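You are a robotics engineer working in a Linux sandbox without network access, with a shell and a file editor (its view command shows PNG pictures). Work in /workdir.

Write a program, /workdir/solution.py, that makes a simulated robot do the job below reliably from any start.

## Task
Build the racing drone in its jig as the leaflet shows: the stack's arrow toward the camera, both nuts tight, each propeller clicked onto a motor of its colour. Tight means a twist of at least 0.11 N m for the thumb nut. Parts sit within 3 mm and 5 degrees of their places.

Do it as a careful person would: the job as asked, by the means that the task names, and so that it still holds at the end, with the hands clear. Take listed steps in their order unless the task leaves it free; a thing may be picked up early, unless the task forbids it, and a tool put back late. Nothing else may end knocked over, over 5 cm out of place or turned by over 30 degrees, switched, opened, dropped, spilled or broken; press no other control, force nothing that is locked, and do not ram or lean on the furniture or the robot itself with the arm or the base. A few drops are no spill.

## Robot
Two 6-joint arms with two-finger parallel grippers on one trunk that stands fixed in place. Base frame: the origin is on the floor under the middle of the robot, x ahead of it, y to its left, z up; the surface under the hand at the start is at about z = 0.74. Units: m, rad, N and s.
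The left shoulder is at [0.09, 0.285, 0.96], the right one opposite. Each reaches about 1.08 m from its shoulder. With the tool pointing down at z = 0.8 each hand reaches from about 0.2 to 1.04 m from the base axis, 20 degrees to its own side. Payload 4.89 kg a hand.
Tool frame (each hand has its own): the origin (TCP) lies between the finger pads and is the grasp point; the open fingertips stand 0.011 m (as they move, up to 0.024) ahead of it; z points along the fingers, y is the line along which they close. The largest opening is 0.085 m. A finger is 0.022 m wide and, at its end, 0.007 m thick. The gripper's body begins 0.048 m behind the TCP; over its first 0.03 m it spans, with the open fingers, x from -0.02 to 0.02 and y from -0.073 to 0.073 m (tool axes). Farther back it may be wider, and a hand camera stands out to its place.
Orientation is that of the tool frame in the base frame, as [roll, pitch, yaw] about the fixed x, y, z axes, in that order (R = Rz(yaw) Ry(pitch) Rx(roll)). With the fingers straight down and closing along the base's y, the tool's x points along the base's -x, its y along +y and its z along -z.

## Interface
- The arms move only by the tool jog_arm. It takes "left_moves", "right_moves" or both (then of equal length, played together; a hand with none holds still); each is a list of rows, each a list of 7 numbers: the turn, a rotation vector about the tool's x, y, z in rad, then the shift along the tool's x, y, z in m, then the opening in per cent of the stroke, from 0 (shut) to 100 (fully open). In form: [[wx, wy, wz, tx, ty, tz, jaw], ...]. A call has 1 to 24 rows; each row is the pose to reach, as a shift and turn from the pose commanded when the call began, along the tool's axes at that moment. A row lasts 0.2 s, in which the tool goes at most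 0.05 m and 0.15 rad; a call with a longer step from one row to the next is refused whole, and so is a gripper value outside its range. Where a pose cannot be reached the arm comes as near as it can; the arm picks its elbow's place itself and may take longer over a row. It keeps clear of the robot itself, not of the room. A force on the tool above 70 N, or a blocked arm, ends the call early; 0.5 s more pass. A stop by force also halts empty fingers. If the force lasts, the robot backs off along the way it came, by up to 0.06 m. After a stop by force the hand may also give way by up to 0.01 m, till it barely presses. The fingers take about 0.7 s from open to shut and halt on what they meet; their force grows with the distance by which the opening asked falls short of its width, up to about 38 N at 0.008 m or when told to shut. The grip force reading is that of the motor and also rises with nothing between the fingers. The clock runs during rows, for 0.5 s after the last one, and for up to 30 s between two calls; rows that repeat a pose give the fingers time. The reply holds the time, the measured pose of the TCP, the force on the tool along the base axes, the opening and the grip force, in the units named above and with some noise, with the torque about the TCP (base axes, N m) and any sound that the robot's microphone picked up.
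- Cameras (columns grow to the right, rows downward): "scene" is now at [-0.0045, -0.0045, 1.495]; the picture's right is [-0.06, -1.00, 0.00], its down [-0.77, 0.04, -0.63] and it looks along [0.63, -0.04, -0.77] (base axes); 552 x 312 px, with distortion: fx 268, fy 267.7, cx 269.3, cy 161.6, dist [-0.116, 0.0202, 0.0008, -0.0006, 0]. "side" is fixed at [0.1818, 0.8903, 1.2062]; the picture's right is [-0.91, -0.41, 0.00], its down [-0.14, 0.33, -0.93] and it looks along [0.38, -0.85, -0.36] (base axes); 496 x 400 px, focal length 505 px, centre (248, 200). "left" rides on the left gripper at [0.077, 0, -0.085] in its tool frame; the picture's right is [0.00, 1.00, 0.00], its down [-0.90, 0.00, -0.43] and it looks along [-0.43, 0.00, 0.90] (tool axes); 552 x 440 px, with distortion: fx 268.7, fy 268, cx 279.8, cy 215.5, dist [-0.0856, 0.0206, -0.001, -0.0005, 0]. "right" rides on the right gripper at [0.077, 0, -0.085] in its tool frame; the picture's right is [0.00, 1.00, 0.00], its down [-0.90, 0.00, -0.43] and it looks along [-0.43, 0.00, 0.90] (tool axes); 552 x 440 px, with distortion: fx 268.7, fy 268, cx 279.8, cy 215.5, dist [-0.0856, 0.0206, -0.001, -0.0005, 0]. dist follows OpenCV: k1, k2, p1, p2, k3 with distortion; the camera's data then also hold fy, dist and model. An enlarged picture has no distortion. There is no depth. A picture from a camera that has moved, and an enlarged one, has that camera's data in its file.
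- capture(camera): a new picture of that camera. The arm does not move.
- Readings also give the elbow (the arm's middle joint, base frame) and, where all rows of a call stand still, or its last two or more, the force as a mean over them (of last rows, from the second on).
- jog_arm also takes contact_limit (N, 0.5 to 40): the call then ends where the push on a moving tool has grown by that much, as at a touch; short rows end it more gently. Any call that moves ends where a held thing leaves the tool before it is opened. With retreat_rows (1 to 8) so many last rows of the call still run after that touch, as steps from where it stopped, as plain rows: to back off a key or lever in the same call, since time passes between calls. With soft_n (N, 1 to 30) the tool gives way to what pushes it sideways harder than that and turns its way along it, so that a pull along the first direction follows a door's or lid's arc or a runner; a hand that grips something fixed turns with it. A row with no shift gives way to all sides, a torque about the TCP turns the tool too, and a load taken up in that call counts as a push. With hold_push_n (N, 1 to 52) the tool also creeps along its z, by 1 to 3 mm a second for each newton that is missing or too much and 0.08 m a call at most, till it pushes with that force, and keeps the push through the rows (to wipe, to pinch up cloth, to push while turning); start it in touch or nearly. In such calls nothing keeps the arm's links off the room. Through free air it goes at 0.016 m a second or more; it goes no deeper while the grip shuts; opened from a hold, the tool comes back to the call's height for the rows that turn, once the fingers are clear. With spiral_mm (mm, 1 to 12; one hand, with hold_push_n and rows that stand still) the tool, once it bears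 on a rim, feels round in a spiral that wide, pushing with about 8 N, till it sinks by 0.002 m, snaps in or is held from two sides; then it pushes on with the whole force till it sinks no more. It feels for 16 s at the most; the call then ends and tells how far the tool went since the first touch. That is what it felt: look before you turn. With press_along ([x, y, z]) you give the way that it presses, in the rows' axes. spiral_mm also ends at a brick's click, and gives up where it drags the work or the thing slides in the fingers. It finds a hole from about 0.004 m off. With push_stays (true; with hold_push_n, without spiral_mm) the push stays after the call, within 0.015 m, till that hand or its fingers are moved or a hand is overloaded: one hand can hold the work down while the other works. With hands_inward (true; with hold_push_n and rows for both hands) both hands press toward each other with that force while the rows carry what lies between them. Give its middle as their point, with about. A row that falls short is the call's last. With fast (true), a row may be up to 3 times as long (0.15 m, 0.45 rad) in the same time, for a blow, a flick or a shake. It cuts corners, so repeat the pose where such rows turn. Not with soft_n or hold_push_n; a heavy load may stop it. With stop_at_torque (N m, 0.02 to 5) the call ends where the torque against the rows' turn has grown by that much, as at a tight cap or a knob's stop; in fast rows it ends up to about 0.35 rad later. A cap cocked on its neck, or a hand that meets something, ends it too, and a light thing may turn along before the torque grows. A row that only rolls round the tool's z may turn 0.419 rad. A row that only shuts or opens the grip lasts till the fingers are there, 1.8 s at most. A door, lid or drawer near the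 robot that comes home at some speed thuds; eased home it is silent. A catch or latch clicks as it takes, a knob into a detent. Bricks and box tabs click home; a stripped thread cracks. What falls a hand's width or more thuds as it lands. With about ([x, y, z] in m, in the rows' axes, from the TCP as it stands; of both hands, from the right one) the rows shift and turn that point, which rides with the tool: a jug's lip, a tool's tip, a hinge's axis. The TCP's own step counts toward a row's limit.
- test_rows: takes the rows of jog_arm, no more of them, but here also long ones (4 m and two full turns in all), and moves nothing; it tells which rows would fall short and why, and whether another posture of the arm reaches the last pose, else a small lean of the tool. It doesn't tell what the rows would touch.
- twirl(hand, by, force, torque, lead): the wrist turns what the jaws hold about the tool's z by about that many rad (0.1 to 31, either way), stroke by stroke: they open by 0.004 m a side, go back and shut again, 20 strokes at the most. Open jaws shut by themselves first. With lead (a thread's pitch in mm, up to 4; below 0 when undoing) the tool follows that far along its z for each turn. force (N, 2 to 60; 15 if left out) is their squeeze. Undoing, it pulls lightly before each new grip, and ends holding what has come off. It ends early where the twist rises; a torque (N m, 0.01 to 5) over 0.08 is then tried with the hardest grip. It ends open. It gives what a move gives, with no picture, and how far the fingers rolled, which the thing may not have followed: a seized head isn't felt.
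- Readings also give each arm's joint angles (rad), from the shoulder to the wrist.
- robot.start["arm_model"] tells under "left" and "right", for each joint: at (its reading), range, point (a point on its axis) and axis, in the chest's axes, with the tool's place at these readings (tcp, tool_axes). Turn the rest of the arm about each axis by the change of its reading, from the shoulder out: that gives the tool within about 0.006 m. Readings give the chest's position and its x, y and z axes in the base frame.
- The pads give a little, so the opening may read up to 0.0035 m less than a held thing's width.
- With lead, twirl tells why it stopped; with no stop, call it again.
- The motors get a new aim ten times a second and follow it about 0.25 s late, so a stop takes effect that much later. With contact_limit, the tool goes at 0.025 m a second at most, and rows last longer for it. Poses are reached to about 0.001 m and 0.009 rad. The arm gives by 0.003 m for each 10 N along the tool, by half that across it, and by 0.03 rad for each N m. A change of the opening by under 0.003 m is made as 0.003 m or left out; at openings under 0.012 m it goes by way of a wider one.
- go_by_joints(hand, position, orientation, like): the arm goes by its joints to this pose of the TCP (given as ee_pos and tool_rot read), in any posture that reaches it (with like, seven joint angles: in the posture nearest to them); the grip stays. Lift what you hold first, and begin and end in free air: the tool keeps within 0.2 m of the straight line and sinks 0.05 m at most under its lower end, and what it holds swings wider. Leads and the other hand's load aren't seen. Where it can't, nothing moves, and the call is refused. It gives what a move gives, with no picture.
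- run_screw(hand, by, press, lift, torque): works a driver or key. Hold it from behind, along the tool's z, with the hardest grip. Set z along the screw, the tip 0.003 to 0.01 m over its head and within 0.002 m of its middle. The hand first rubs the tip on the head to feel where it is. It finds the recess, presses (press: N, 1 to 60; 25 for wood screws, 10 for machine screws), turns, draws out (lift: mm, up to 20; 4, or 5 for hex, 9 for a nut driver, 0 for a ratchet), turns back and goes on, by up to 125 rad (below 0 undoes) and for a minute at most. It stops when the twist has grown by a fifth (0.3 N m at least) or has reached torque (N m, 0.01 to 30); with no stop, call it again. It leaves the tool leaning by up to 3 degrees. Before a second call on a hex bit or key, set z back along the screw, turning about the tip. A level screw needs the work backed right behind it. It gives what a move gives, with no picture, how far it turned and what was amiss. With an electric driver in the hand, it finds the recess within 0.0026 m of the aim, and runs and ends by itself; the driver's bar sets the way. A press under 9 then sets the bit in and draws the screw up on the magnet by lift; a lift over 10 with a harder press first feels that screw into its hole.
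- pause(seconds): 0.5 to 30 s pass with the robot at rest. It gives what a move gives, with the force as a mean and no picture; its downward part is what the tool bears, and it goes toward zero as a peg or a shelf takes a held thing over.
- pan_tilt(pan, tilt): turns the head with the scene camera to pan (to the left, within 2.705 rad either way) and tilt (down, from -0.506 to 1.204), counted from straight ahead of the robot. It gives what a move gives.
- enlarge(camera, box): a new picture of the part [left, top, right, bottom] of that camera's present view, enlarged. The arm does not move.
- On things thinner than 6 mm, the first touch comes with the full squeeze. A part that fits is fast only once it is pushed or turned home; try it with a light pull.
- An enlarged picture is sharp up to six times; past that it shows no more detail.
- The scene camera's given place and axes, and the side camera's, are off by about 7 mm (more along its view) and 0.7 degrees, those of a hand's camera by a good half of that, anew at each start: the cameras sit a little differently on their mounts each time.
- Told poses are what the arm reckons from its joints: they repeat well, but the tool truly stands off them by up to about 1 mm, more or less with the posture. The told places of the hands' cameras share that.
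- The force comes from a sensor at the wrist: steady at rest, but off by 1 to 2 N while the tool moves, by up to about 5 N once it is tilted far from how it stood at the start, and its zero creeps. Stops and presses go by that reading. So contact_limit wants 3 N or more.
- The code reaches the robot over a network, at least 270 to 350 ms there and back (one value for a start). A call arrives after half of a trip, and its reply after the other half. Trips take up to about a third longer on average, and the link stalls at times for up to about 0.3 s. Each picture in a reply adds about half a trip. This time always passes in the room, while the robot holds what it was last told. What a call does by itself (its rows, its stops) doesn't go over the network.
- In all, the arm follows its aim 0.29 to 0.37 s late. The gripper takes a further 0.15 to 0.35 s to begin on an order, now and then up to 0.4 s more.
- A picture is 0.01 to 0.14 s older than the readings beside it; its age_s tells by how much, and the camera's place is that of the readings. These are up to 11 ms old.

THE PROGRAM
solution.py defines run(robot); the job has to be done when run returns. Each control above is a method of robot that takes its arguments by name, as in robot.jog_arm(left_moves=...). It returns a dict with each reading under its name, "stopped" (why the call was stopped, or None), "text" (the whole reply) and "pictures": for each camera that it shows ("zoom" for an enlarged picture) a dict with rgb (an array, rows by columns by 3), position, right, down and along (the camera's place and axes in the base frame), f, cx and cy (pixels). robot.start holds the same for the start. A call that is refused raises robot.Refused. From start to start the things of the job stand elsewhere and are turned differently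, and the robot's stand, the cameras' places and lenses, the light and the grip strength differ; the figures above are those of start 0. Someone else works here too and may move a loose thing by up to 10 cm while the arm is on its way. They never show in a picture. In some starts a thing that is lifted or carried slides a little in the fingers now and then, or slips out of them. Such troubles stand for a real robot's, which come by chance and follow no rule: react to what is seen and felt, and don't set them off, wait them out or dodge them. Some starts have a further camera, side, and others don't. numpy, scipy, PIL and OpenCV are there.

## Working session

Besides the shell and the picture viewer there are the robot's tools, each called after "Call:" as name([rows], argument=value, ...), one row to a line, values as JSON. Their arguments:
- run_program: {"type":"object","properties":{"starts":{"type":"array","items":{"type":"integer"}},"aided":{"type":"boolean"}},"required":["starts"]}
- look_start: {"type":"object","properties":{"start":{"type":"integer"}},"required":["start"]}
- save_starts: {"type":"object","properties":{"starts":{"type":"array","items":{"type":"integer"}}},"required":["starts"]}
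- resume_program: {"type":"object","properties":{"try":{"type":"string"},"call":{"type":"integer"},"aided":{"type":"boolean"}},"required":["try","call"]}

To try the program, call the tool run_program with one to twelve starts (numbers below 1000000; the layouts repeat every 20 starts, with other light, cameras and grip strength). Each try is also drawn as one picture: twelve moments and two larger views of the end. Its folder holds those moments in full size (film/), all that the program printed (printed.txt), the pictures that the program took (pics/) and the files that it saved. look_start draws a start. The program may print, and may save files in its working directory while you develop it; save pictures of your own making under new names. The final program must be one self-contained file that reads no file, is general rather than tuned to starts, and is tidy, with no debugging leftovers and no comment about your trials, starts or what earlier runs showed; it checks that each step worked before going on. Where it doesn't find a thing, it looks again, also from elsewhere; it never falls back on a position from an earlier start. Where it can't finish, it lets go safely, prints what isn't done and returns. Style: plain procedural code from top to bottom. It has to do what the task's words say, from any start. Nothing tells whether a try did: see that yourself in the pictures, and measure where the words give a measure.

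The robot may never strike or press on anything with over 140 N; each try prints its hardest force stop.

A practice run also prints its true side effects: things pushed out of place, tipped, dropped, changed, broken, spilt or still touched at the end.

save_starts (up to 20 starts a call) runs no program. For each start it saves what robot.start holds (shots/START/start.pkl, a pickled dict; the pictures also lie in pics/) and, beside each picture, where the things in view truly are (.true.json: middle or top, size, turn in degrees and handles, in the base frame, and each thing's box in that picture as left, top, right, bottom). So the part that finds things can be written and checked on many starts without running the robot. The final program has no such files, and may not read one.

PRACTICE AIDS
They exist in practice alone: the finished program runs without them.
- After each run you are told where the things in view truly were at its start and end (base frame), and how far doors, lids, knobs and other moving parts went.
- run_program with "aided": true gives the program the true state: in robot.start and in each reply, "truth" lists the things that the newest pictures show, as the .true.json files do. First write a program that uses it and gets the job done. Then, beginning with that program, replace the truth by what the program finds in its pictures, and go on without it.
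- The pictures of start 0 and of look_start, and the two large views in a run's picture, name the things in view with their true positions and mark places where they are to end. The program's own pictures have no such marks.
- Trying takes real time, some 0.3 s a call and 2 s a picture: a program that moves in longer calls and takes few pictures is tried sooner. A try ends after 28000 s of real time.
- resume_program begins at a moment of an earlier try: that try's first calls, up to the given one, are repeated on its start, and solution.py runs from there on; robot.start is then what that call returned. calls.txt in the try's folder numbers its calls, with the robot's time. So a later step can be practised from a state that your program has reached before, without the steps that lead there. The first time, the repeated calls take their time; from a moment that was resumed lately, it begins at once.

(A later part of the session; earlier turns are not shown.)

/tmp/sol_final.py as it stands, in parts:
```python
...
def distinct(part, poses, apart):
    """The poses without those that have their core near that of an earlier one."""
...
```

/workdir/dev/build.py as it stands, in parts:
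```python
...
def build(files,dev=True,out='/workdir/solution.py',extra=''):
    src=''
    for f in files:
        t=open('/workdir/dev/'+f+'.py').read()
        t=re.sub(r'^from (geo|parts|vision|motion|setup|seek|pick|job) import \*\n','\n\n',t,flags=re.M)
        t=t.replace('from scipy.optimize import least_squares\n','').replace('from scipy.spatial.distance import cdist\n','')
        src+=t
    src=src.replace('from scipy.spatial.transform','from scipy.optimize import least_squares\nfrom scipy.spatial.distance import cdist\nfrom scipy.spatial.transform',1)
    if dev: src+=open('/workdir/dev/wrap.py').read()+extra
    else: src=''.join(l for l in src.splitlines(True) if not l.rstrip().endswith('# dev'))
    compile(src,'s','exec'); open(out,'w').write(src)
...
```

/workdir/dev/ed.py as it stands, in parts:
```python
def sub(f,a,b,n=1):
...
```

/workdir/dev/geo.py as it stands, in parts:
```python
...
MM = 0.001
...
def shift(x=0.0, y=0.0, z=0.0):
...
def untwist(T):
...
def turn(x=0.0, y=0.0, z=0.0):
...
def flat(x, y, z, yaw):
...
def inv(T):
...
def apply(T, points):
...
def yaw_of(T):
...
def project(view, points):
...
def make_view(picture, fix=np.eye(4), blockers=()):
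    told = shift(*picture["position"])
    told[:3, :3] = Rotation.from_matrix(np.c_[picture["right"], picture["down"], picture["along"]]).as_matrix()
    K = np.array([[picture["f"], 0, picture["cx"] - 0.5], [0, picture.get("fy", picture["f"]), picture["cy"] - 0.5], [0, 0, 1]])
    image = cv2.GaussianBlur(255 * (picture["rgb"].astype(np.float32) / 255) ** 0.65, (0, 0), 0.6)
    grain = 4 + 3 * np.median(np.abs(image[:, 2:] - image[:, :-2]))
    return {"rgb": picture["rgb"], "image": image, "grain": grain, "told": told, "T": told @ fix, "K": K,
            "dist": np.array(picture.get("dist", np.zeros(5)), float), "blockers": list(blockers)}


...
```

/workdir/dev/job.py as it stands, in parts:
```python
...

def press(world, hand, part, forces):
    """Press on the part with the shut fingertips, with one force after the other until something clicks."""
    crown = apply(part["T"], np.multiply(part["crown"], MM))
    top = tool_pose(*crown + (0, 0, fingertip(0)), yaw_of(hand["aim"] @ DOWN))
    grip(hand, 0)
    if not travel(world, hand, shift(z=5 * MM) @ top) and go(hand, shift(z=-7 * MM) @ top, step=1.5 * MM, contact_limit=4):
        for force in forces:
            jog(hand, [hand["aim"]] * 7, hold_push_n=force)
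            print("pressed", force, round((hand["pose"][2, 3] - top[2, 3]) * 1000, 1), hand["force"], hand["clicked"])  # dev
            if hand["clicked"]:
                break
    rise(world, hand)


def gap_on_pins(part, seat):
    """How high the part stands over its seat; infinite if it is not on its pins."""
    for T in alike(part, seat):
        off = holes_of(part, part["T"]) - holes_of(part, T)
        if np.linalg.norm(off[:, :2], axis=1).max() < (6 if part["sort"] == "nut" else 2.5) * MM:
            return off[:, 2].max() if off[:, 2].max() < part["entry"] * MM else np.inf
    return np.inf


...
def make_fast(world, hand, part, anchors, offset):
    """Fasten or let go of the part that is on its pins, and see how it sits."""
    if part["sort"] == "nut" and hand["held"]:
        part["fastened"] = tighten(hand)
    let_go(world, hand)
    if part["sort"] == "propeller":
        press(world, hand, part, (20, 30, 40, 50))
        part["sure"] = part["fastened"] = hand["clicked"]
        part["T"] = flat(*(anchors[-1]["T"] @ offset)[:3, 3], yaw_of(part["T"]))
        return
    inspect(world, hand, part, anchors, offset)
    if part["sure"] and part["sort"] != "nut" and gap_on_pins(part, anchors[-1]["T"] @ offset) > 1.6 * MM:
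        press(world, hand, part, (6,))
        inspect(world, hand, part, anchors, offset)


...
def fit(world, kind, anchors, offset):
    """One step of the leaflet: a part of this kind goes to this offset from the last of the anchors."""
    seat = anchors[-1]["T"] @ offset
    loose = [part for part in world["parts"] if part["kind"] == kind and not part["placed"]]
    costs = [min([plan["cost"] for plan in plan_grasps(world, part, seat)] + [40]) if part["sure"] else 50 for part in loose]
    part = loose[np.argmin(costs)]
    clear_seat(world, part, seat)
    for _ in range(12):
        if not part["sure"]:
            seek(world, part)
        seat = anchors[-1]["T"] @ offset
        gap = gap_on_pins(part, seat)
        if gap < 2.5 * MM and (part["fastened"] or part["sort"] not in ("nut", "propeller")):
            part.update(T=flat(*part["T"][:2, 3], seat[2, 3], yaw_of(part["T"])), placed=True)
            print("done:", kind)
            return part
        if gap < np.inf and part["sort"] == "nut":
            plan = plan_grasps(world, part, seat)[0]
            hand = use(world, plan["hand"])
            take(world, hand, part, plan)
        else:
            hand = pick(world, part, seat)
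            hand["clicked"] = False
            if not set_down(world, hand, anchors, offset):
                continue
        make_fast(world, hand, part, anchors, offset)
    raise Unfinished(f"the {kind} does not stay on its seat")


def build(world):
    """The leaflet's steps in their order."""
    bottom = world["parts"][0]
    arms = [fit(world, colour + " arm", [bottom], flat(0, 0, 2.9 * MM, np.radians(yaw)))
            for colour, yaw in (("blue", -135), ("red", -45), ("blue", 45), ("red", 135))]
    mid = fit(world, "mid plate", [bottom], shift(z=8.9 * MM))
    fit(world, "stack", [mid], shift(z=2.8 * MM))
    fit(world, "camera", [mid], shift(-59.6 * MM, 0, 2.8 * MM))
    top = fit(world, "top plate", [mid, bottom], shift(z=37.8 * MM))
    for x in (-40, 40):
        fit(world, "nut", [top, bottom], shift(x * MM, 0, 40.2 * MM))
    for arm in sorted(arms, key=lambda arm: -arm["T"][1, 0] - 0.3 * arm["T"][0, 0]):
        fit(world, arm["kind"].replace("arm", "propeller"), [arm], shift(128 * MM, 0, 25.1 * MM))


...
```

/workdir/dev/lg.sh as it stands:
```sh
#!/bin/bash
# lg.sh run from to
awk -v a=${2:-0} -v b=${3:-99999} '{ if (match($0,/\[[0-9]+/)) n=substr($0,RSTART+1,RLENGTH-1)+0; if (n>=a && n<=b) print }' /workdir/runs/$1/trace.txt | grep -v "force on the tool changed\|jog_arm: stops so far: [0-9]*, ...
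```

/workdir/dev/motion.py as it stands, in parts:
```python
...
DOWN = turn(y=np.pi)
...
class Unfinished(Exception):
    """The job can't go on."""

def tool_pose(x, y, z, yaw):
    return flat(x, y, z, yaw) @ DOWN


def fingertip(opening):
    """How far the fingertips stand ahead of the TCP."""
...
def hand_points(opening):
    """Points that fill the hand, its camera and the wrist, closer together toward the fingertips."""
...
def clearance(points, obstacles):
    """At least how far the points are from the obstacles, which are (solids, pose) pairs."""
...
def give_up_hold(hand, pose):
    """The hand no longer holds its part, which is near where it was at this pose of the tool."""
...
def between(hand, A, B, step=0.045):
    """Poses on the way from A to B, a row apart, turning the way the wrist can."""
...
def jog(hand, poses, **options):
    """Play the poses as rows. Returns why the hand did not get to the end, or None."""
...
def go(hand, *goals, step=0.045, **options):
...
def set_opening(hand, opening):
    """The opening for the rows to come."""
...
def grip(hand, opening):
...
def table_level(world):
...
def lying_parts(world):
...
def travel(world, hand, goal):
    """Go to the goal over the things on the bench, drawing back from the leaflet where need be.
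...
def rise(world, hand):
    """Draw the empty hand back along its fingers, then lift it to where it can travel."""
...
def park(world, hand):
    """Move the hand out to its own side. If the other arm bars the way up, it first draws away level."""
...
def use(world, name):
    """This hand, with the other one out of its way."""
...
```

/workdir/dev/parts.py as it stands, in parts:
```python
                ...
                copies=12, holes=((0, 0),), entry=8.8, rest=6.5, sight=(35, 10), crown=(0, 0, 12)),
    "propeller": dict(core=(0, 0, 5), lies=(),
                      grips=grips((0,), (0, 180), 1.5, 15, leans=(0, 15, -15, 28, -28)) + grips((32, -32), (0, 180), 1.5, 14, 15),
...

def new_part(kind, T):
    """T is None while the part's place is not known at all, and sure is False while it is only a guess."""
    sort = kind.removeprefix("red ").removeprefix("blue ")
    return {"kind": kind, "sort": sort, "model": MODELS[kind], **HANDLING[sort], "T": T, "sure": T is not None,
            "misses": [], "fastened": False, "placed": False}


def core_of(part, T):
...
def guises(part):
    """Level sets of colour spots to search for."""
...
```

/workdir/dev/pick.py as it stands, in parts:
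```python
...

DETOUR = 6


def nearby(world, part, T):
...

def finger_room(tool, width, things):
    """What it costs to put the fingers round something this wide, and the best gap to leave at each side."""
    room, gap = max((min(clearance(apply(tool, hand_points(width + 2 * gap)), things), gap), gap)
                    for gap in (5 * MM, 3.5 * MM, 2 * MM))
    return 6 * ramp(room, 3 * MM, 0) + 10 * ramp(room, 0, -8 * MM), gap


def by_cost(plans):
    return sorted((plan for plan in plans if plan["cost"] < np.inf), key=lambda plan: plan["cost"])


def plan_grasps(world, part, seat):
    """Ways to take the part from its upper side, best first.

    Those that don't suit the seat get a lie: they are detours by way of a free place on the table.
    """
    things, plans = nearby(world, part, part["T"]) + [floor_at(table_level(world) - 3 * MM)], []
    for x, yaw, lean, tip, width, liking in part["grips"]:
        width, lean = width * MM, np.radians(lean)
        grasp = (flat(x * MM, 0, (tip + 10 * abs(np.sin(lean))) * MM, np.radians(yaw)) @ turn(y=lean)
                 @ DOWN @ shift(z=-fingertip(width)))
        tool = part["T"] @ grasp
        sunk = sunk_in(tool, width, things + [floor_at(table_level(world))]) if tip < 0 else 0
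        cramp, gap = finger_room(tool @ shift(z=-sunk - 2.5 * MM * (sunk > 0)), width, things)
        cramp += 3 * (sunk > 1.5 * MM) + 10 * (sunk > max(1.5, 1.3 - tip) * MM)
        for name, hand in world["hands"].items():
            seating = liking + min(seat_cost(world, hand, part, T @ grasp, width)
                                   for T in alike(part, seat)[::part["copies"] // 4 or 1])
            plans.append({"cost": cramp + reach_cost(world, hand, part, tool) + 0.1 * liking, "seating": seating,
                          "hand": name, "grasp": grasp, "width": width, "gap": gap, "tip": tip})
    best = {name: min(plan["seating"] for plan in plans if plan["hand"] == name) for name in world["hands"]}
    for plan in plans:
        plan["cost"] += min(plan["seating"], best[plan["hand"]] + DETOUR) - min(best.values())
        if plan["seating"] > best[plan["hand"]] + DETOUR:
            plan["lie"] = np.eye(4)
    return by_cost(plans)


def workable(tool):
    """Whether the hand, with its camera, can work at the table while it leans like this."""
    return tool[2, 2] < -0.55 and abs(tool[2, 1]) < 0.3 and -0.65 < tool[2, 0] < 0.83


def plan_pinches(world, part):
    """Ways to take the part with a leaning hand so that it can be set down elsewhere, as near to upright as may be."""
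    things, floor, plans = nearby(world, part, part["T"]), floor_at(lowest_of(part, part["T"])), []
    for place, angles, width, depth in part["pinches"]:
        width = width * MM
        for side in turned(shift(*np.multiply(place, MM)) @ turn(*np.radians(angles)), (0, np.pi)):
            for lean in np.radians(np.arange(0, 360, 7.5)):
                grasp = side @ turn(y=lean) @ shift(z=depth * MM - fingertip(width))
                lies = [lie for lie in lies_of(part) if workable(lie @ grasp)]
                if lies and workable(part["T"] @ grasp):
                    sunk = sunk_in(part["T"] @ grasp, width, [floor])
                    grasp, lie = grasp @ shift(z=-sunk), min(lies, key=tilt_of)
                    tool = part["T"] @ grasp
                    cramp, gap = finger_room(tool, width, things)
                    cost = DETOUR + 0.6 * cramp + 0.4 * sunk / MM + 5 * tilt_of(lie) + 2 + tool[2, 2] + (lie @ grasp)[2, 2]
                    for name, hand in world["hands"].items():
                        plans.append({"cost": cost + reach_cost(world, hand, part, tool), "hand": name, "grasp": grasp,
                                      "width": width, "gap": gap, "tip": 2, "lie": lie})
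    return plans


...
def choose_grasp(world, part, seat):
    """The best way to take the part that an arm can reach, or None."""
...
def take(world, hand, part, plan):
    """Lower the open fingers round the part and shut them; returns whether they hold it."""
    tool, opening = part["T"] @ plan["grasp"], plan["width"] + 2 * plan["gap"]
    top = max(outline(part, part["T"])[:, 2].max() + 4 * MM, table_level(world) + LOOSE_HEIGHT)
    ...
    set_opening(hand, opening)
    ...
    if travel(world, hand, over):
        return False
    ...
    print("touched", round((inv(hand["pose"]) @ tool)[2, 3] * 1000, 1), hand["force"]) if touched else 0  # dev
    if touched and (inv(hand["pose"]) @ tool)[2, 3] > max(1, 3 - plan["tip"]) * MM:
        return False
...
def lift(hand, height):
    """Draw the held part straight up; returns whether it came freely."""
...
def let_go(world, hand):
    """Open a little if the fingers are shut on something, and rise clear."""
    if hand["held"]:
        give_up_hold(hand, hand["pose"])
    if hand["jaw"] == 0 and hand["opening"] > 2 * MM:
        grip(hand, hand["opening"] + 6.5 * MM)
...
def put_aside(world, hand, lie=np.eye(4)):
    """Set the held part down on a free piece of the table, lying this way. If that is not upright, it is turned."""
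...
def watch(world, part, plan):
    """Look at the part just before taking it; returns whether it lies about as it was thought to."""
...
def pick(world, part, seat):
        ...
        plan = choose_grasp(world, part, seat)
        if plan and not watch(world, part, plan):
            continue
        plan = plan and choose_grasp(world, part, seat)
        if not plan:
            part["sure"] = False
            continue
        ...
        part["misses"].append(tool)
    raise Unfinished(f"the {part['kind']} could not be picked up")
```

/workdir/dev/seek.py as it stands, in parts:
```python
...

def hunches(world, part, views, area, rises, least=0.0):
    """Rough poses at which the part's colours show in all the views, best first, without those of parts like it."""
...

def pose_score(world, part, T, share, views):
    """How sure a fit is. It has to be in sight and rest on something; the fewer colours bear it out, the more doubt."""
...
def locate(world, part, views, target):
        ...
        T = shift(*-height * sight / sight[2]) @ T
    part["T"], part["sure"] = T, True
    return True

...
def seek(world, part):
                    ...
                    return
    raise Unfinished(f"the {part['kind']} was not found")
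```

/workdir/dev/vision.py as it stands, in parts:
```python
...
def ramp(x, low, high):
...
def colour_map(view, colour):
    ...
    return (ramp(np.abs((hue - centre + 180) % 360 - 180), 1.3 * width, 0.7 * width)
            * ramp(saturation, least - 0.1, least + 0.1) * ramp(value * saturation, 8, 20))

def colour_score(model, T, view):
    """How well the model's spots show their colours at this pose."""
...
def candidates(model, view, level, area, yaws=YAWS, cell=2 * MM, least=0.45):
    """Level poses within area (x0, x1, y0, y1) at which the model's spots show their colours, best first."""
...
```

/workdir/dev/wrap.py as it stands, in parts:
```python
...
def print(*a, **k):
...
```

```bash
cd /workdir/dev; mkdir -p ../bak3; cp *.py ../bak3/; cat > /tmp/e.py <<'E'
import sys; sys.path.insert(0,'/workdir/dev')
from ed import *
# twins
sub('vision.py','''            * ramp(saturation, least - 0.1, least + 0.1) * ramp(value * saturation, 8, 20))''',
'''            * ramp(saturation, least - 0.1, least + 0.1) * ramp(value * saturation, 8, 20) * view["masks"].get(colour, 1))''')
sub('geo.py','''"blockers": list(blockers)}''','''"blockers": list(blockers), "masks": {}}''')
between('seek.py','def hunches(','def pose_score(','''def mask_twins(world, part, view):
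    """Keep the other parts of this one's colour, whose places are known, from showing that colour in the view."""
    colour, mask = part["model"]["spots"][0][0], np.ones(view["rgb"].shape[:2], np.float32)
    for other in lying_parts(world):
        for its_colour, points in other["model"]["spots"][:1]:
            if its_colour == colour and other is not part and other["sure"]:
                for point in apply(other["T"], points):
                    radius = 8 * MM * view["K"][0, 0] / np.linalg.norm(point - view["T"][:3, 3])
                    cv2.circle(mask, np.clip(project(view, point), -999, 9999).round().astype(int).tolist(), round(radius), 0, -1)
    view["masks"] = {colour: mask}


def hunches(world, part, views, area, rises, least=0.0):
    """Rough poses at which the part's colours show in all the views, best first."""
    for view in views:
        mask_twins(world, part, view)
    found = [(np.mean([colour_score(guise, T, view) for view in views]), T) for guise in guises(part) for height in rises
             for T in candidates(guise, views[0], table_level(world) + height, area, least=0.3)]
    return distinct(part, [T for score, T in sorted(found, key=lambda item: -item[0]) if score > least], 0.014)


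''')
sub('seek.py','''    part["T"], part["sure"] = T, True
''','''    part.update(T=T, sure=True, fresh=True)
''')
sub('parts.py','''    """T is None while the part's place is not known at all, and sure is False while it is only a guess."""''',
'''    """T is None while the part's place is not known at all; it is sure once seen, and fresh if just seen from near."""''')
sub('parts.py','''"misses": [], "fastened": False, "placed": False}''','''"fresh": False, "misses": [], "upside down": False, "fastened": False, "placed": False}''')
between('parts.py','''    "propeller": dict(''','''}


def new_part''','''    "propeller": dict(core=(0, 0, 5), lies=((50, 0), (-50, 0), (90, 0)),
                      grips=grips((0,), (0, 180), 1.5, 15, leans=(0, 15, -15, 28, -28)),
                      pinches=[((x, 0, 5), (roll, 0, 0), width, 4) for x in (0, 7, -7)
                               for roll, width in ((0, 15), (30, 17.5), (-30, 17.5), (60, 16), (-60, 16), (90, 10))],
                      copies=2, holes=((0, 0),), entry=8, rest=2.5, sight=(35, 28), crown=(0, 0, 10)),
''')
between('pick.py','def finger_room(','def by_cost(','''def finger_room(tool, width, things):
    """What it costs to put the fingers round something this wide and shut them, and the best gap to leave at each side."""
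    room, gap = max((min(clearance(apply(tool, hand_points(width + 2 * gap)), things), gap), gap)
                    for gap in (5 * MM, 3.5 * MM, 2 * MM))
    room = min(room, clearance(apply(tool, hand_points(width)), things) + MM)
    return 6 * ramp(room, 3 * MM, 0) + 6 * ramp(room, MM, -MM) + 10 * ramp(room, 0, -8 * MM), gap


''')
sub('pick.py','def plan_grasps(world, part, seat):','def plan_grasps(world, part, seat, ways=None):')
sub('pick.py','liking in part["grips"]:','liking in ways or part["grips"]:')
sub('pick.py','''"gap": gap, "tip": tip})''','''"gap": gap, "tip": tip, "leeway": max(1, 3 - tip)})''')
sub('pick.py','''"gap": gap, "tip": 2, "lie": lie})''','''"gap": gap, "tip": 2, "leeway": depth, "lie": lie})''')
sub('pick.py','''> max(1, 3 - plan["tip"]) * MM:''','''> plan["leeway"] * MM:''')
sub('pick.py','''def workable(tool):
    """Whether the hand, with its camera, can work at the table while it leans like this."""
    return tool[2, 2] < -0.55 and abs(tool[2, 1]) < 0.3 and''','''def workable(tool, sideways):
    """Whether the hand, with its camera, can work at the table while it leans like this, at most so far toward a finger."""
    return tool[2, 2] < -0.55 and abs(tool[2, 1]) < sideways and''')
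sub('pick.py','if workable(lie @ grasp)]','if workable(lie @ grasp, 0.66)]')
sub('pick.py','workable(part["T"] @ grasp):','workable(part["T"] @ grasp, 0.3):')
sub('pick.py','cost = DETOUR + 0.6 * cramp +','cost = DETOUR + 0.8 * cramp +')
sub('pick.py','''    """Open a little if the fingers are shut on something, and rise clear."""''','''    """Open a little if the fingers are shut, and rise clear."""''')
sub('pick.py','''hand["jaw"] == 0 and hand["opening"] > 2 * MM:''','''hand["jaw"] == 0:''')
sub('pick.py','''        if plan and not watch(world, part, plan):
            continue
        plan = plan and choose_grasp(world, part, seat)
        if not plan:
''','''        if plan and not part["fresh"]:
            if not watch(world, part, plan):
                continue
            plan = choose_grasp(world, part, seat)
        part["fresh"] = False
        if not plan:
''')
open('pick.py','a').write('''

def level_pose(x, y, bearing):
    """A tool pose high over the bench, with the fingers pointing level along this bearing and the camera below them."""
    return flat(x, y, HANDOVER_HEIGHT, bearing) @ turn(y=-np.pi / 2) @ DOWN


def hand_over(world, giver):
    """Pass a propeller, held by the upper half of its hub, to the other hand, which takes the other half from beneath.

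    Both hands go back to their sides. Returns the other hand.
    """
    part, side = giver["held"], giver["side"]
    taker = world["hands"]["right" if side > 0 else "left"]
    opposite, back = shift(z=2 * fingertip(giver["opening"])) @ turn(y=np.pi), shift(z=-0.06)
    park(world, giver)
    homes, ahead = (giver["aim"], taker["aim"]), level_pose(0.55, -side * 0.25, 0)
    if giver["held"] and not go(giver, level_pose(0.48, side * 0.05, side * 0.87) @ opposite, step=0.025):
        meeting = giver["pose"] @ shift(x=core_of(part, giver["in hand"])[0]) @ opposite
        set_opening(taker, giver["opening"] + 7 * MM)
        if not go(taker, ahead, meeting @ back) and not go(taker, meeting @ shift(z=-8 * MM), step=0.01):
            touched = go(taker, meeting @ shift(z=1.5 * MM), step=MM, contact_limit=3)
            print("met", touched, (untwist(inv(meeting) @ taker["pose"]) * 1000).round(1), taker["force"], giver["force"])  # dev
            go(taker, taker["aim"] @ shift(z=-1.5 * MM))
            grip(taker, 0)
            print("shut", (untwist(inv(meeting) @ taker["pose"]) * 1000).round(1), taker["opening"], taker["force"])  # dev
            if abs(taker["opening"] - giver["opening"]) < 3 * MM:
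                give_up_hold(giver, giver["pose"])
                grip(giver, giver["opening"] + 7 * MM)
                taker["held"], taker["in hand"] = part, giver["in hand"]
            else:
                grip(taker, giver["opening"] + 7 * MM)
        go(taker, taker["aim"] @ back, step=0.01)
        go(taker, ahead, homes[1], step=0.025)
    go(giver, homes[0], step=0.025)
    return taker


def turn_over(world, part):
    """Lift an upside-down propeller off its shaft and lay it on the table the right way up."""
    plan = plan_grasps(world, part, part["T"], grips((0,), (0, 180), 5.6, 15))[0]
    hand = use(world, plan["hand"])
    part["upside down"] = False
    if take(world, hand, part, plan) and lift(hand, 0.018):
        for holder in (hand_over(world, hand), hand):
            if holder["held"]:
                put_aside(world, holder)
    else:
        let_go(world, hand)
    part["sure"] = False
''')
sub('pick.py','DETOUR = 6\n','DETOUR = 6\nHANDOVER_HEIGHT = 1.18\n')
between('job.py','def press(','def gap_on_pins(','''def press(world, hand, part, forces):
    """Press on the part with the shut fingertips, with one force after the other until something clicks.

    Returns whether they met it where it was thought to be.
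    """
    crown = apply(part["T"], np.multiply(part["crown"], MM))
    top = tool_pose(*crown + (0, 0, fingertip(0)), yaw_of(hand["aim"] @ DOWN))
    grip(hand, 0)
    met = not travel(world, hand, shift(z=5 * MM) @ top) and go(hand, shift(z=-7 * MM) @ top, step=1.5 * MM, contact_limit=4)
    for force in forces if met else ():
        jog(hand, [hand["aim"]] * 7, hold_push_n=force)
        print("pressed", force, round((hand["pose"][2, 3] - top[2, 3]) * 1000, 1), hand["force"], hand["clicked"])  # dev
        if hand["clicked"]:
            break
    rise(world, hand)
    return bool(met)


''')
sub('job.py','''        press(world, hand, part, (20, 30, 40, 50))
        part["sure"] = part["fastened"] = hand["clicked"]
''','''        part["sure"] = press(world, hand, part, (20, 30, 40, 50)) or hand["clicked"]
        part["fastened"], part["upside down"] = hand["clicked"], part["sure"] and not hand["clicked"]
''')
sub('job.py','''    """Fasten or let go of the part that is on its pins, and see how it sits."""''','''    """Fasten or let go of the part that is on its pins, and see how it sits. A propeller only clicks the right way up."""''')
sub('job.py','''        if gap < np.inf and part["sort"] == "nut":
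''','''        if part["upside down"]:
            turn_over(world, part)
            continue
        if gap < np.inf and part["sort"] == "nut":
''')
sub('job.py','''    for arm in sorted(arms, key=lambda arm: -arm["T"][1, 0] - 0.3 * arm["T"][0, 0]):
        fit(world, arm["kind"].replace("arm", "propeller"), [arm], shift(128 * MM, 0, 25.1 * MM))
''','''    motors = sorted(arms, key=lambda arm: -arm["T"][1, 0] - 0.3 * arm["T"][0, 0])
    for turn_number, arm in enumerate(motors):
        try:
            fit(world, arm["kind"].replace("arm", "propeller"), [arm], shift(128 * MM, 0, 25.1 * MM))
        except OutOfReach:
            if turn_number >= len(arms):
                raise
            motors.append(arm)
''')
sub('motion.py','''def tool_pose(''','''class OutOfReach(Unfinished):
    """A part can't be had for now."""


def tool_pose(''')
sub('pick.py','''raise Unfinished(f"the {part['kind']} could not be picked up")''','''raise OutOfReach(f"the {part['kind']} could not be picked up")''')
sub('seek.py','''raise Unfinished(f"the {part['kind']} was not found")''','''raise OutOfReach(f"the {part['kind']} was not found")''')
E
python3 /tmp/e.py; python3 build.py; nproc; (for s in 0 1 2 5 7 9 12 13 17 19; do python3 t9.py n $s & done; wait) 2>&1 | sort -n
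```

```text
2
          ~^^^^^^^^
    _take=G['take']
  File "/workdir/dev/t9.py", line 65, in <module>
0 blu:l0 red:l0 blu:l1 red:l0 mid:r0g4 sta:l0 cam:l0 top:r0 nut:r0 nut:l0 blu:r0 red:r0 red:r0 blu:r0 cpu 164 sim 433 205 worst 8 ('press', None)
KeyError: 'take'
Traceback (most recent call last):
1 blu:l0 mid:r0 aside[-0.04  -0.383]c18 red:l0 blu:l1 red:l1 mid:r2S sta:l0 cam:l0 top:r0 nut:r0 nut:l6L0^7 aside[-0.14  0.26]c87 nut:l0 blu:r0 red:r1 red:r0 blu:r0 cpu 171 sim 479 225 worst 7 ('put_aside', 'mid plate')
2 blu:l0 mid:r0S aside[ 0.037 -0.399]c49 red:l0 blu:l0 red:l1 mid:r2S sta:l0 cam:l0 top:r0 nut:r0 nut:l0 blu:r0 red:r0 red:r0 blu:r0 cpu 161 sim 458 216 worst 7 ('take', None)
5 blu:l0 red:l0 blu:l1 red:l1 mid:r0 sta:l0 cam:l0 top:r0 nut:r0 nut:l0g4 blu:r0 red:r0 red:r1 blu:r0 cpu 152 sim 431 205 worst 8 ('press', None)
7 blu:l0 red:l0 blu:l1 red:l1 mid:r0 sta:l0 cam:l1 top:r0 nut:r0 nut:r0 blu:r0 red:r1 red:r0 blu:r0 cpu 149 sim 416 203 worst 8 ('press', None)
9 blu:l0 red:l0 blu:l1 red:l1 mid:r0 sta:l0 cam:l0 top:r0 nut:l0 nut:l0 blu:r0 red:r1 red:r1 blu:r0 cpu 161 sim 422 203 worst 8 ('press', None)
13 mid:r1g4 aside[ 0.021 -0.417]c28 blu:l0 red:l0 blu:l1 red:l1 mid:r2S sta:l0 cam:l0 top:r0 nut:r0 nut:r6L0^15 aside[-0.06 -0.2 ]c9 nut:r0 blu:r0 red:r2^15 red:r3^28 blu:r0 cpu 171 sim 461 220 worst 8 ('put_aside', 'nut')
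17 blu:l0 red:l0 blu:l1 red:l1 mid:r0 sta:l0 cam:l1 top:r0 nut:l0 nut:r0 blu:r0 red:r1 red:r0 blu:r0 cpu 168 sim 426 206 worst 8 ('press', None)
19 blu:l0 red:l0 blu:l0 red:l6L0^15 aside[-0.054  0.313]c37 red:l1 mid:r0 sta:l0 cam:l0 top:r0 nut:l0 nut:r0 blu:r0 red:r0 red:r1 blu:r0 cpu 173 sim 437 213 worst 8 ('press', None)
```

```bash
cd /workdir/dev; cat > x_flip.py <<'E'

def build(world):
    bottom = world["parts"][0]
    arm = fit(world, "blue arm", [bottom], flat(0, 0, 2.9 * MM, np.radians(45)))
    props = [p for p in world["parts"] if p["kind"] == "blue propeller"]
    world["parts"] = [p for p in world["parts"] if p is not props[1]]
    world["parts"].append({**props[1], "placed": True})
    watch(world, props[0], choose_grasp(world, props[0], props[0]["T"]))
    turn_over(world, props[0])
    fit(world, "blue propeller", [arm], shift(128 * MM, 0, 25.1 * MM))
E
python3 build.py x_flip.py
```

```text
(no output)
```

Call:
run_program(starts=[0,13])

```text
start 0: the program ran to its end; ended at 366 s after 156 calls; force stops 0; side effects: none; picture: runs/015_start0/film.png
truly, at the start (base frame, m): red motor arm middle [0.447, 0.276, 0.756], turned 100.0 degrees; blue motor arm middle [0.572, 0.277, 0.756], turned 79.0 degrees; red motor arm middle [0.647, 0.276, 0.756], turned 74.0 degrees; blue motor arm middle [0.612, 0.168, 0.756], turned 179.0 degrees; mid plate middle [0.748, -0.232, 0.766], turned 155.0 degrees; top plate middle [0.823, -0.233, 0.754], turned 152.0 degrees; flight stack middle [0.731, 0.32, 0.746], turned -130.0 degrees; flight camera middle [0.731, 0.41, 0.751], turned -21.0 degrees; red racing propeller middle [0.491, -0.209, 0.761], turned 84.0 degrees; blue racing propeller middle [0.578, -0.224, 0.761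], turned 77.0 degrees; red racing propeller middle [0.535, -0.217, 0.761], turned 82.0 degrees; blue racing propeller middle [0.621, -0.232, 0.761], turned 80.0 degrees; thumb nut middle [0.499, 0.175, 0.746], turned -96.0 degrees; thumb nut middle [0.581, -0.322, 0.746], turned -139.0 degrees; bottom plate middle [0.621, 0.015, 0.776], turned -90.0 degrees; propeller stand middle [0.556, -0.221, 0.751], turned -100.0 degrees
truly, at the end (base frame, m): red motor arm middle [0.447, 0.276, 0.756], turned 100.0 degrees; blue motor arm middle [0.681, 0.068, 0.772], turned 44.0 degrees; red motor arm middle [0.685, 0.333, 0.756], turned 70.0 degrees; blue motor arm middle [0.612, 0.168, 0.756], turned 179.0 degrees; mid plate middle [0.748, -0.232, 0.766], turned 155.0 degrees; top plate middle [0.823, -0.233, 0.754], turned 152.0 degrees; flight stack middle [0.731, 0.32, 0.746], turned -130.0 degrees; flight camera middle [0.731, 0.41, 0.751], turned -21.0 degrees; red racing propeller middle [0.491, -0.209, 0.761], turned 84.0 degrees; blue racing propeller middle [0.578, -0.224, 0.761], turned 77.0 degrees; red racing propeller middle [0.535, -0.217, 0.761], turned 82.0 degrees; blue racing propeller middle [0.718, 0.104, 0.785], turned 45.0 degrees; thumb nut middle [0.499, 0.175, 0.746], turned -96.0 degrees; thumb nut middle [0.581, -0.322, 0.746], turned -139.0 degrees; shirt tub middle [0.582, -0.765, 0.782], turned -180.0 degrees
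real 813 cpu 48 sim 365.8 calls 156

start 13: the program ran to its end; ended at 373 s after 156 calls; force stops 0; side effects: none; picture: runs/015_start13/film.png
truly, at the start (base frame, m): red motor arm middle [0.268, 0.09, 0.756], turned 98.0 degrees; blue motor arm middle [0.334, 0.228, 0.756], turned 22.0 degrees; red motor arm middle [0.445, 0.081, 0.756], turned -92.0 degrees; blue motor arm middle [0.355, 0.093, 0.756], turned 107.0 degrees; mid plate middle [0.264, -0.16, 0.761], turned -150.0 degrees; top plate middle [0.594, -0.413, 0.754], turned -160.0 degrees; flight stack middle [0.505, 0.071, 0.746], turned -27.0 degrees; flight camera middle [0.585, 0.159, 0.751], turned -40.0 degrees; red racing propeller middle [0.282, -0.418, 0.761], turned 72.0 degrees; blue racing propeller middle [0.363, -0.451, 0.761], turned 65.0 degrees; red racing propeller middle [0.322, -0.434, 0.761], turned 70.0 degrees; blue racing propeller middle [0.404, -0.467, 0.761], turned 68.0 degrees; thumb nut middle [0.482, -0.296, 0.746], turned -48.0 degrees; thumb nut middle [0.236, -0.297, 0.746], turned 143.0 degrees; plate rest middle [0.55, -0.429, 0.746], turned -70.0 degrees; propeller stand middle [0.343, -0.442, 0.751], turned -112.0 degrees
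truly, at the end (base frame, m): red motor arm middle [0.268, 0.09, 0.756], turned 98.0 degrees; blue motor arm middle [0.482, -0.08, 0.772], turned 45.0 degrees; red motor arm middle [0.445, 0.081, 0.756], turned -92.0 degrees; blue motor arm middle [0.355, 0.093, 0.756], turned 107.0 degrees; mid plate middle [0.264, -0.16, 0.761], turned -150.0 degrees; top plate middle [0.594, -0.413, 0.754], turned -160.0 degrees; flight stack middle [0.505, 0.071, 0.746], turned -27.0 degrees; flight camera middle [0.585, 0.159, 0.751], turned -40.0 degrees; red racing propeller middle [0.282, -0.418, 0.761], turned 72.0 degrees; blue racing propeller middle [0.518, -0.044, 0.785], turned -136.0 degrees; red racing propeller middle [0.322, -0.434, 0.761], turned 70.0 degrees; blue racing propeller middle [0.404, -0.467, 0.761], turned 68.0 degrees; thumb nut middle [0.482, -0.296, 0.746], turned -48.0 degrees; thumb nut middle [0.236, -0.297, 0.746], turned 143.0 degrees; propeller stand middle [0.343, -0.442, 0.751], turned -112.0 degrees; plate rest middle [0.55, -0.429, 0.746], turned -70.0 degrees
real 808 cpu 48 sim 372.8 calls 156
```

```bash
cd /workdir/dev; ./lg.sh 015_start0 | cut -c1-220 | head -120; ls ../runs | tail -30
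```

```text
[3 6s] jig right 0.79 0.92 [-0.0055 0.0016 -0.0018 0.6269 0.0152 0.7491]
[6 16s] jig right 0.78 0.9 [ 0.0065 0.0025 -0.0028 0.6263 0.0152 0.7492]
[8 21s] jig right 0.91 0.91 [ 0.0005 -0.0044 -0.0042 0.6267 0.0163 0.7498]
[8 21s] fix [ 5.24 1.63 2.1 -0.56 2.16 -2.32 626.6 15.23 -3.38] rms 0.5
[15 34s] jig left 0.88 0.94 [ 0.0003 0.0017 -0.0017 0.6329 0.0111 0.7518]
[18 44s] jig left 0.9 0.93 [-0.0006 -0.0041 -0.0017 0.6258 0.021 0.7519]
[20 49s] jig left 0.85 0.87 [ 0.0045 -0.0014 -0.0004 0.6228 0.0107 0.7536]
[20 49s] fix [ -1.4 -1.31 -5.43 6.64 1.69 0.75 627.66 14.82 2.98] rms 0.36
[24 55s] seen red arm [[0.627, 0.203], [0.461, 0.2]] [0.86, 0.86, 0.87, 0.87, 0.88]
[24 55s] seen blue arm [[0.69, 0.167], [0.558, 0.204]] [0.79, 0.81, 0.83, 0.84, 0.86]
[24 55s] seen mid plate [[0.747, -0.236]] [0.33, 0.35, 0.36, 0.84]
[24 55s] seen stack [[0.732, 0.32]] [0.33, 0.6, 0.86]
[24 55s] seen camera [[0.734, 0.414]] [0.54, 0.55, 0.57, 0.76, 0.94]
[24 55s] seen top plate [[0.823, -0.233]] [0.64, 0.69, 0.75, 0.75, 0.99]
[24 55s] seen nut [[0.581, -0.323], [0.499, 0.176]] [0.93, 0.94, 0.96, 0.97, 1.0]
[24 55s] seen red propeller [[0.492, -0.208], [0.535, -0.216]] [0.88, 0.94, 0.94, 0.95, 0.98]
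[24 55s] seen blue propeller [[0.623, -0.233], [0.578, -0.225]] [0.93, 0.96, 0.98, 0.98, 0.98]
[27 81s] track blue arm 0.89 0.84 [ 0.0004 -0.0007 1.3757 0.558 0.2019 0.74 ]
[28 81s] take blue arm left cost 0.4 gap 0.005 [ 0. -0. 0. 0.085 0. 0.025] [0.5745 0.2853 0.7654]
[32 88s] in hand [0.88, 0.89, 0.89] 0.88 [ 0.2 0.2 3.2 0.2 -0.4 0. ] open 0.012
[35 95s] in hand [0.93, 0.93, 0.92] 0.93 [ 0.9 0.6 -0.1 -0. 0. 0.1] open 0.012
[36 95s] anchor bottom plate 0.97 [-0.6 -0.2 -0.4 -0.2 -0.4 -0. ]
[39 101s] in hand [0.86, 0.86, 0.85] 0.86 [ 1.3 0.9 0.2 -0. -0. 0.1] open 0.012
[39 101s] miss [[-0.25, -0.84, 0.56], [-0.24, -0.86, 0.49]] tilt 0.005
[40 103s] miss [[0.08, 0.21, 0.12], [0.09, 0.19, 0.15]] tilt 0.005
[41 107s] lowered to 0.3 [-1.1 -0.4 3. ] open 0.012
[47 114s] anchor bottom plate 0.92 [ 0.6 0.8 1.5 0.3 -0.1 -0. ]
[47 114s] seated? blue arm 0.8 [[-0.1, -0.2, 0.6], [-0.0, -0.2, 0.5]] [-0.001 0.005 -0.004]
[47 114s] done: blue arm
[51 124s] track blue propeller 0.94 0.88 [ 0. -0.0001 1.3851 0.6208 -0.233 0.756 ]
[51 124s] take blue propeller right cost 0.2 gap 0.005 [ 0. -0. 0. -0. 0. 0.03] [ 0.6208 -0.233 0.7859]
[61 154s] met None [ 2. 2. 0.2 -0.2 -0.2 0.9] [ 0.8 0.8 -4.5] [-2.9 0.6 0.5]
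[63 157s] shut [-1. 1.1 -0.2 -0.1 -0.5 0. ] 0.0148 [ 2.2 0.9 -4.3]
[69 174s] aside blue propeller [ 0. -0. -0. 0.486 0.434 0.767]
[79 193s] locate blue propeller [0.92, 0.92, 0.92, 0.92] [ 0.0098 0.0084 -0.011 0.4856 0.4335 0.7409]
[80 193s] take blue propeller left cost 0.3 gap 0.005 [ 0. -0. 0. -0. 0. 0.026] [0.4858 0.4335 0.7658]
[84 205s] in hand [0.57, 0.52, 0.57] 0.57 [-0.1 -0.7 2.9 -0.8 -0.1 0. ] open 0.0148
[87 212s] in hand [0.64, 0.66, 0.65] 0.64 [-0.1 -0.8 -0.1 -0. -0. 0.1] open 0.0148
[88 212s] anchor blue arm 0.95 [-0.9 -2.7 -2.1 0.3 0.1 0. ]
[91 218s] in hand [0.6, 0.63, 0.65] 0.6 [ 0.1 0.1 0.1 -0. -0. -0. ] open 0.0148
[91 218s] miss [[0.13, -0.76, 0.45]] tilt 0.001
[92 220s] miss [[-0.47, -0.16, -0.15]] tilt 0.001
[93 223s] lowered to 0.3 [-0.7 0. 1.6] open 0.0148
[99 234s] pressed 20 -0.2 [-6.3 2. 21. ] False
[100 236s] pressed 30 -0.2 [-8.2 2.7 29.1] False
[101 239s] pressed 40 -0.3 [-9.5 4.3 40.9] False
[102 241s] pressed 50 -0.3 [-11.4 5.4 49.2] False
[103 243s] RESYNC [-0.6 2. -0.9 1. -0.3 3.6] [-0.7 0.9 -0.5]
[103 243s] take blue propeller left cost 0.3 gap 0.005 [ 0. -0. 0. -0. 0. 0.03] [0.7186 0.1047 0.8099]
[113 274s] met None [-2.8 -3.1 1. -2.1 -0.7 0.4] [-2.8 2.6 1. ] [ 2.3 -1.8 -1.8]
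[115 277s] shut [-4.8 -3.1 1.1 -2.2 -0.1 -1.2] 0.0148 [-4.2 3.9 1. ]
[121 294s] aside blue propeller [ 0. -0. -0. 0.489 -0.406 0.767]
[131 312s] locate blue propeller [0.94, 0.95, 0.95, 0.95] [ 0.0194 0.0028 -0.0324 0.4863 -0.4053 0.7404]
[132 312s] take blue propeller right cost 0.0 gap 0.005 [ 0. -0. 0. -0. 0. 0.026] [ 0.4863 -0.4053 0.7658]
[136 324s] in hand [0.61, 0.69, 0.73] 0.69 [-0.7 -8.3 3.6 -0. 0.1 0.4] open 0.0148
[140 334s] in hand [0.61, 0.61, 0.62] 0.61 [ 0. 0.1 -3.2 0. 0.2 0. ] open 0.0148
[141 334s] anchor blue arm 0.96 [ -0.2 -1. -10.6 -0.9 1.8 0. ]
[144 339s] in hand [0.66, 0.67, 0.69] 0.66 [ 0.5 -0.4 -0.2 0. 0. -0.1] open 0.0148
[144 339s] miss [[0.65, -0.24, 1.19]] tilt 0.006
[145 342s] miss [[-0.65, -0.04, 1.19]] tilt 0.006
[146 343s] miss [[0.53, -0.51, -0.21]] tilt 0.006
[147 344s] miss [[-0.69, -0.07, -0.51]] tilt 0.007
[148 347s] lowered to 1.5 [-0.2 0.2 1.4] open 0.0148
[154] jog_arm: heard: snap
[154 359s] pressed 20 -1.8 [-2.8 0. 19.5] True
[155 361s] RESYNC [-1.6 -5. -1.9 0.4 -0.5 2.8] [ 0.3 0.3 -0.8]
[155 361s] done: blue propeller
[156 366s] RESYNC [-1.6 2. 0.6 2.6 1.1 -1.7] [ 0.6 1.1 -1.4]
011_start13
012_start0
012_start10
012_start15
012_start3
012_start6
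013_start1
013_start12
013_start13
013_start15
013_start2
013_start3
013_start4
013_start5
013_start7
013_start8
014_start0
014_start10
014_start11
014_start14
014_start16
014_start17
014_start18
014_start19
014_start21
014_start32
014_start6
014_start9
015_start0
015_start13
```

```bash
cd /workdir/dev; wc -l *.py; cat x_flip.py; cat build.py
```

```text
    44 ba.py
    14 build.py
     8 data.py
    17 dbg.py
    26 dump.py
    21 e1.py
    40 e2.py
    36 e3.py
    12 e4.py
     4 ed.py
   314 geo.py
   264 job.py
   439 job_old.py
    52 lib0.py
    18 m1.py
    17 m2.py
    27 m3.py
    24 m4.py
     9 m5.py
     8 m6.py
    35 m7.py
    33 m8.py
    47 m9.py
    16 mont.py
   310 motion.py
   286 parts.py
   298 pick.py
     6 pics.py
    92 pm.py
    20 rp.py
   150 seek.py
   124 setup.py
    10 show.py
    12 t1.py
    25 t10.py
    10 t11.py
    40 t12.py
    17 t13.py
    15 t2.py
    17 t3.py
    22 t4.py
    37 t5.py
    32 t6.py
    13 t7.py
    20 t8.py
    85 t9.py
    91 vision.py
    40 wrap.py
    38 x_drop.py
    45 x_fall.py
    10 x_flip.py
    24 x_reach.py
  3414 total

def build(world):
    bottom = world["parts"][0]
    arm = fit(world, "blue arm", [bottom], flat(0, 0, 2.9 * MM, np.radians(45)))
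    props = [p for p in world["parts"] if p["kind"] == "blue propeller"]
    world["parts"] = [p for p in world["parts"] if p is not props[1]]
    world["parts"].append({**props[1], "placed": True})
    watch(world, props[0], choose_grasp(world, props[0], props[0]["T"]))
    turn_over(world, props[0])
    fit(world, "blue propeller", [arm], shift(128 * MM, 0, 25.1 * MM))
import sys,re
def build(files,dev=True,out='/workdir/solution.py',extra=''):
    src=''
    for f in files:
        t=open('/workdir/dev/'+f+'.py').read()
        t=re.sub(r'^from (geo|parts|vision|motion|setup|seek|pick|job) import \*\n','\n\n',t,flags=re.M)
        t=t.replace('from scipy.optimize import least_squares\n','').replace('from scipy.spatial.distance import cdist\n','')
        src+=t
    src=src.replace('from scipy.spatial.transform','from scipy.optimize import least_squares\nfrom scipy.spatial.distance import cdist\nfrom scipy.spatial.transform',1)
    if dev: src+=open('/workdir/dev/wrap.py').read()+extra
    else: src=''.join(l for l in src.splitlines(True) if not l.rstrip().endswith('# dev'))
    compile(src,'s','exec'); open(out,'w').write(src)
if __name__=='__main__':
    build(['geo','parts','vision','motion','setup','seek','pick','job'],'final' not in sys.argv,extra=''.join(open('/workdir/dev/'+a).read() for a in sys.argv[1:] if a!='final'))
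```

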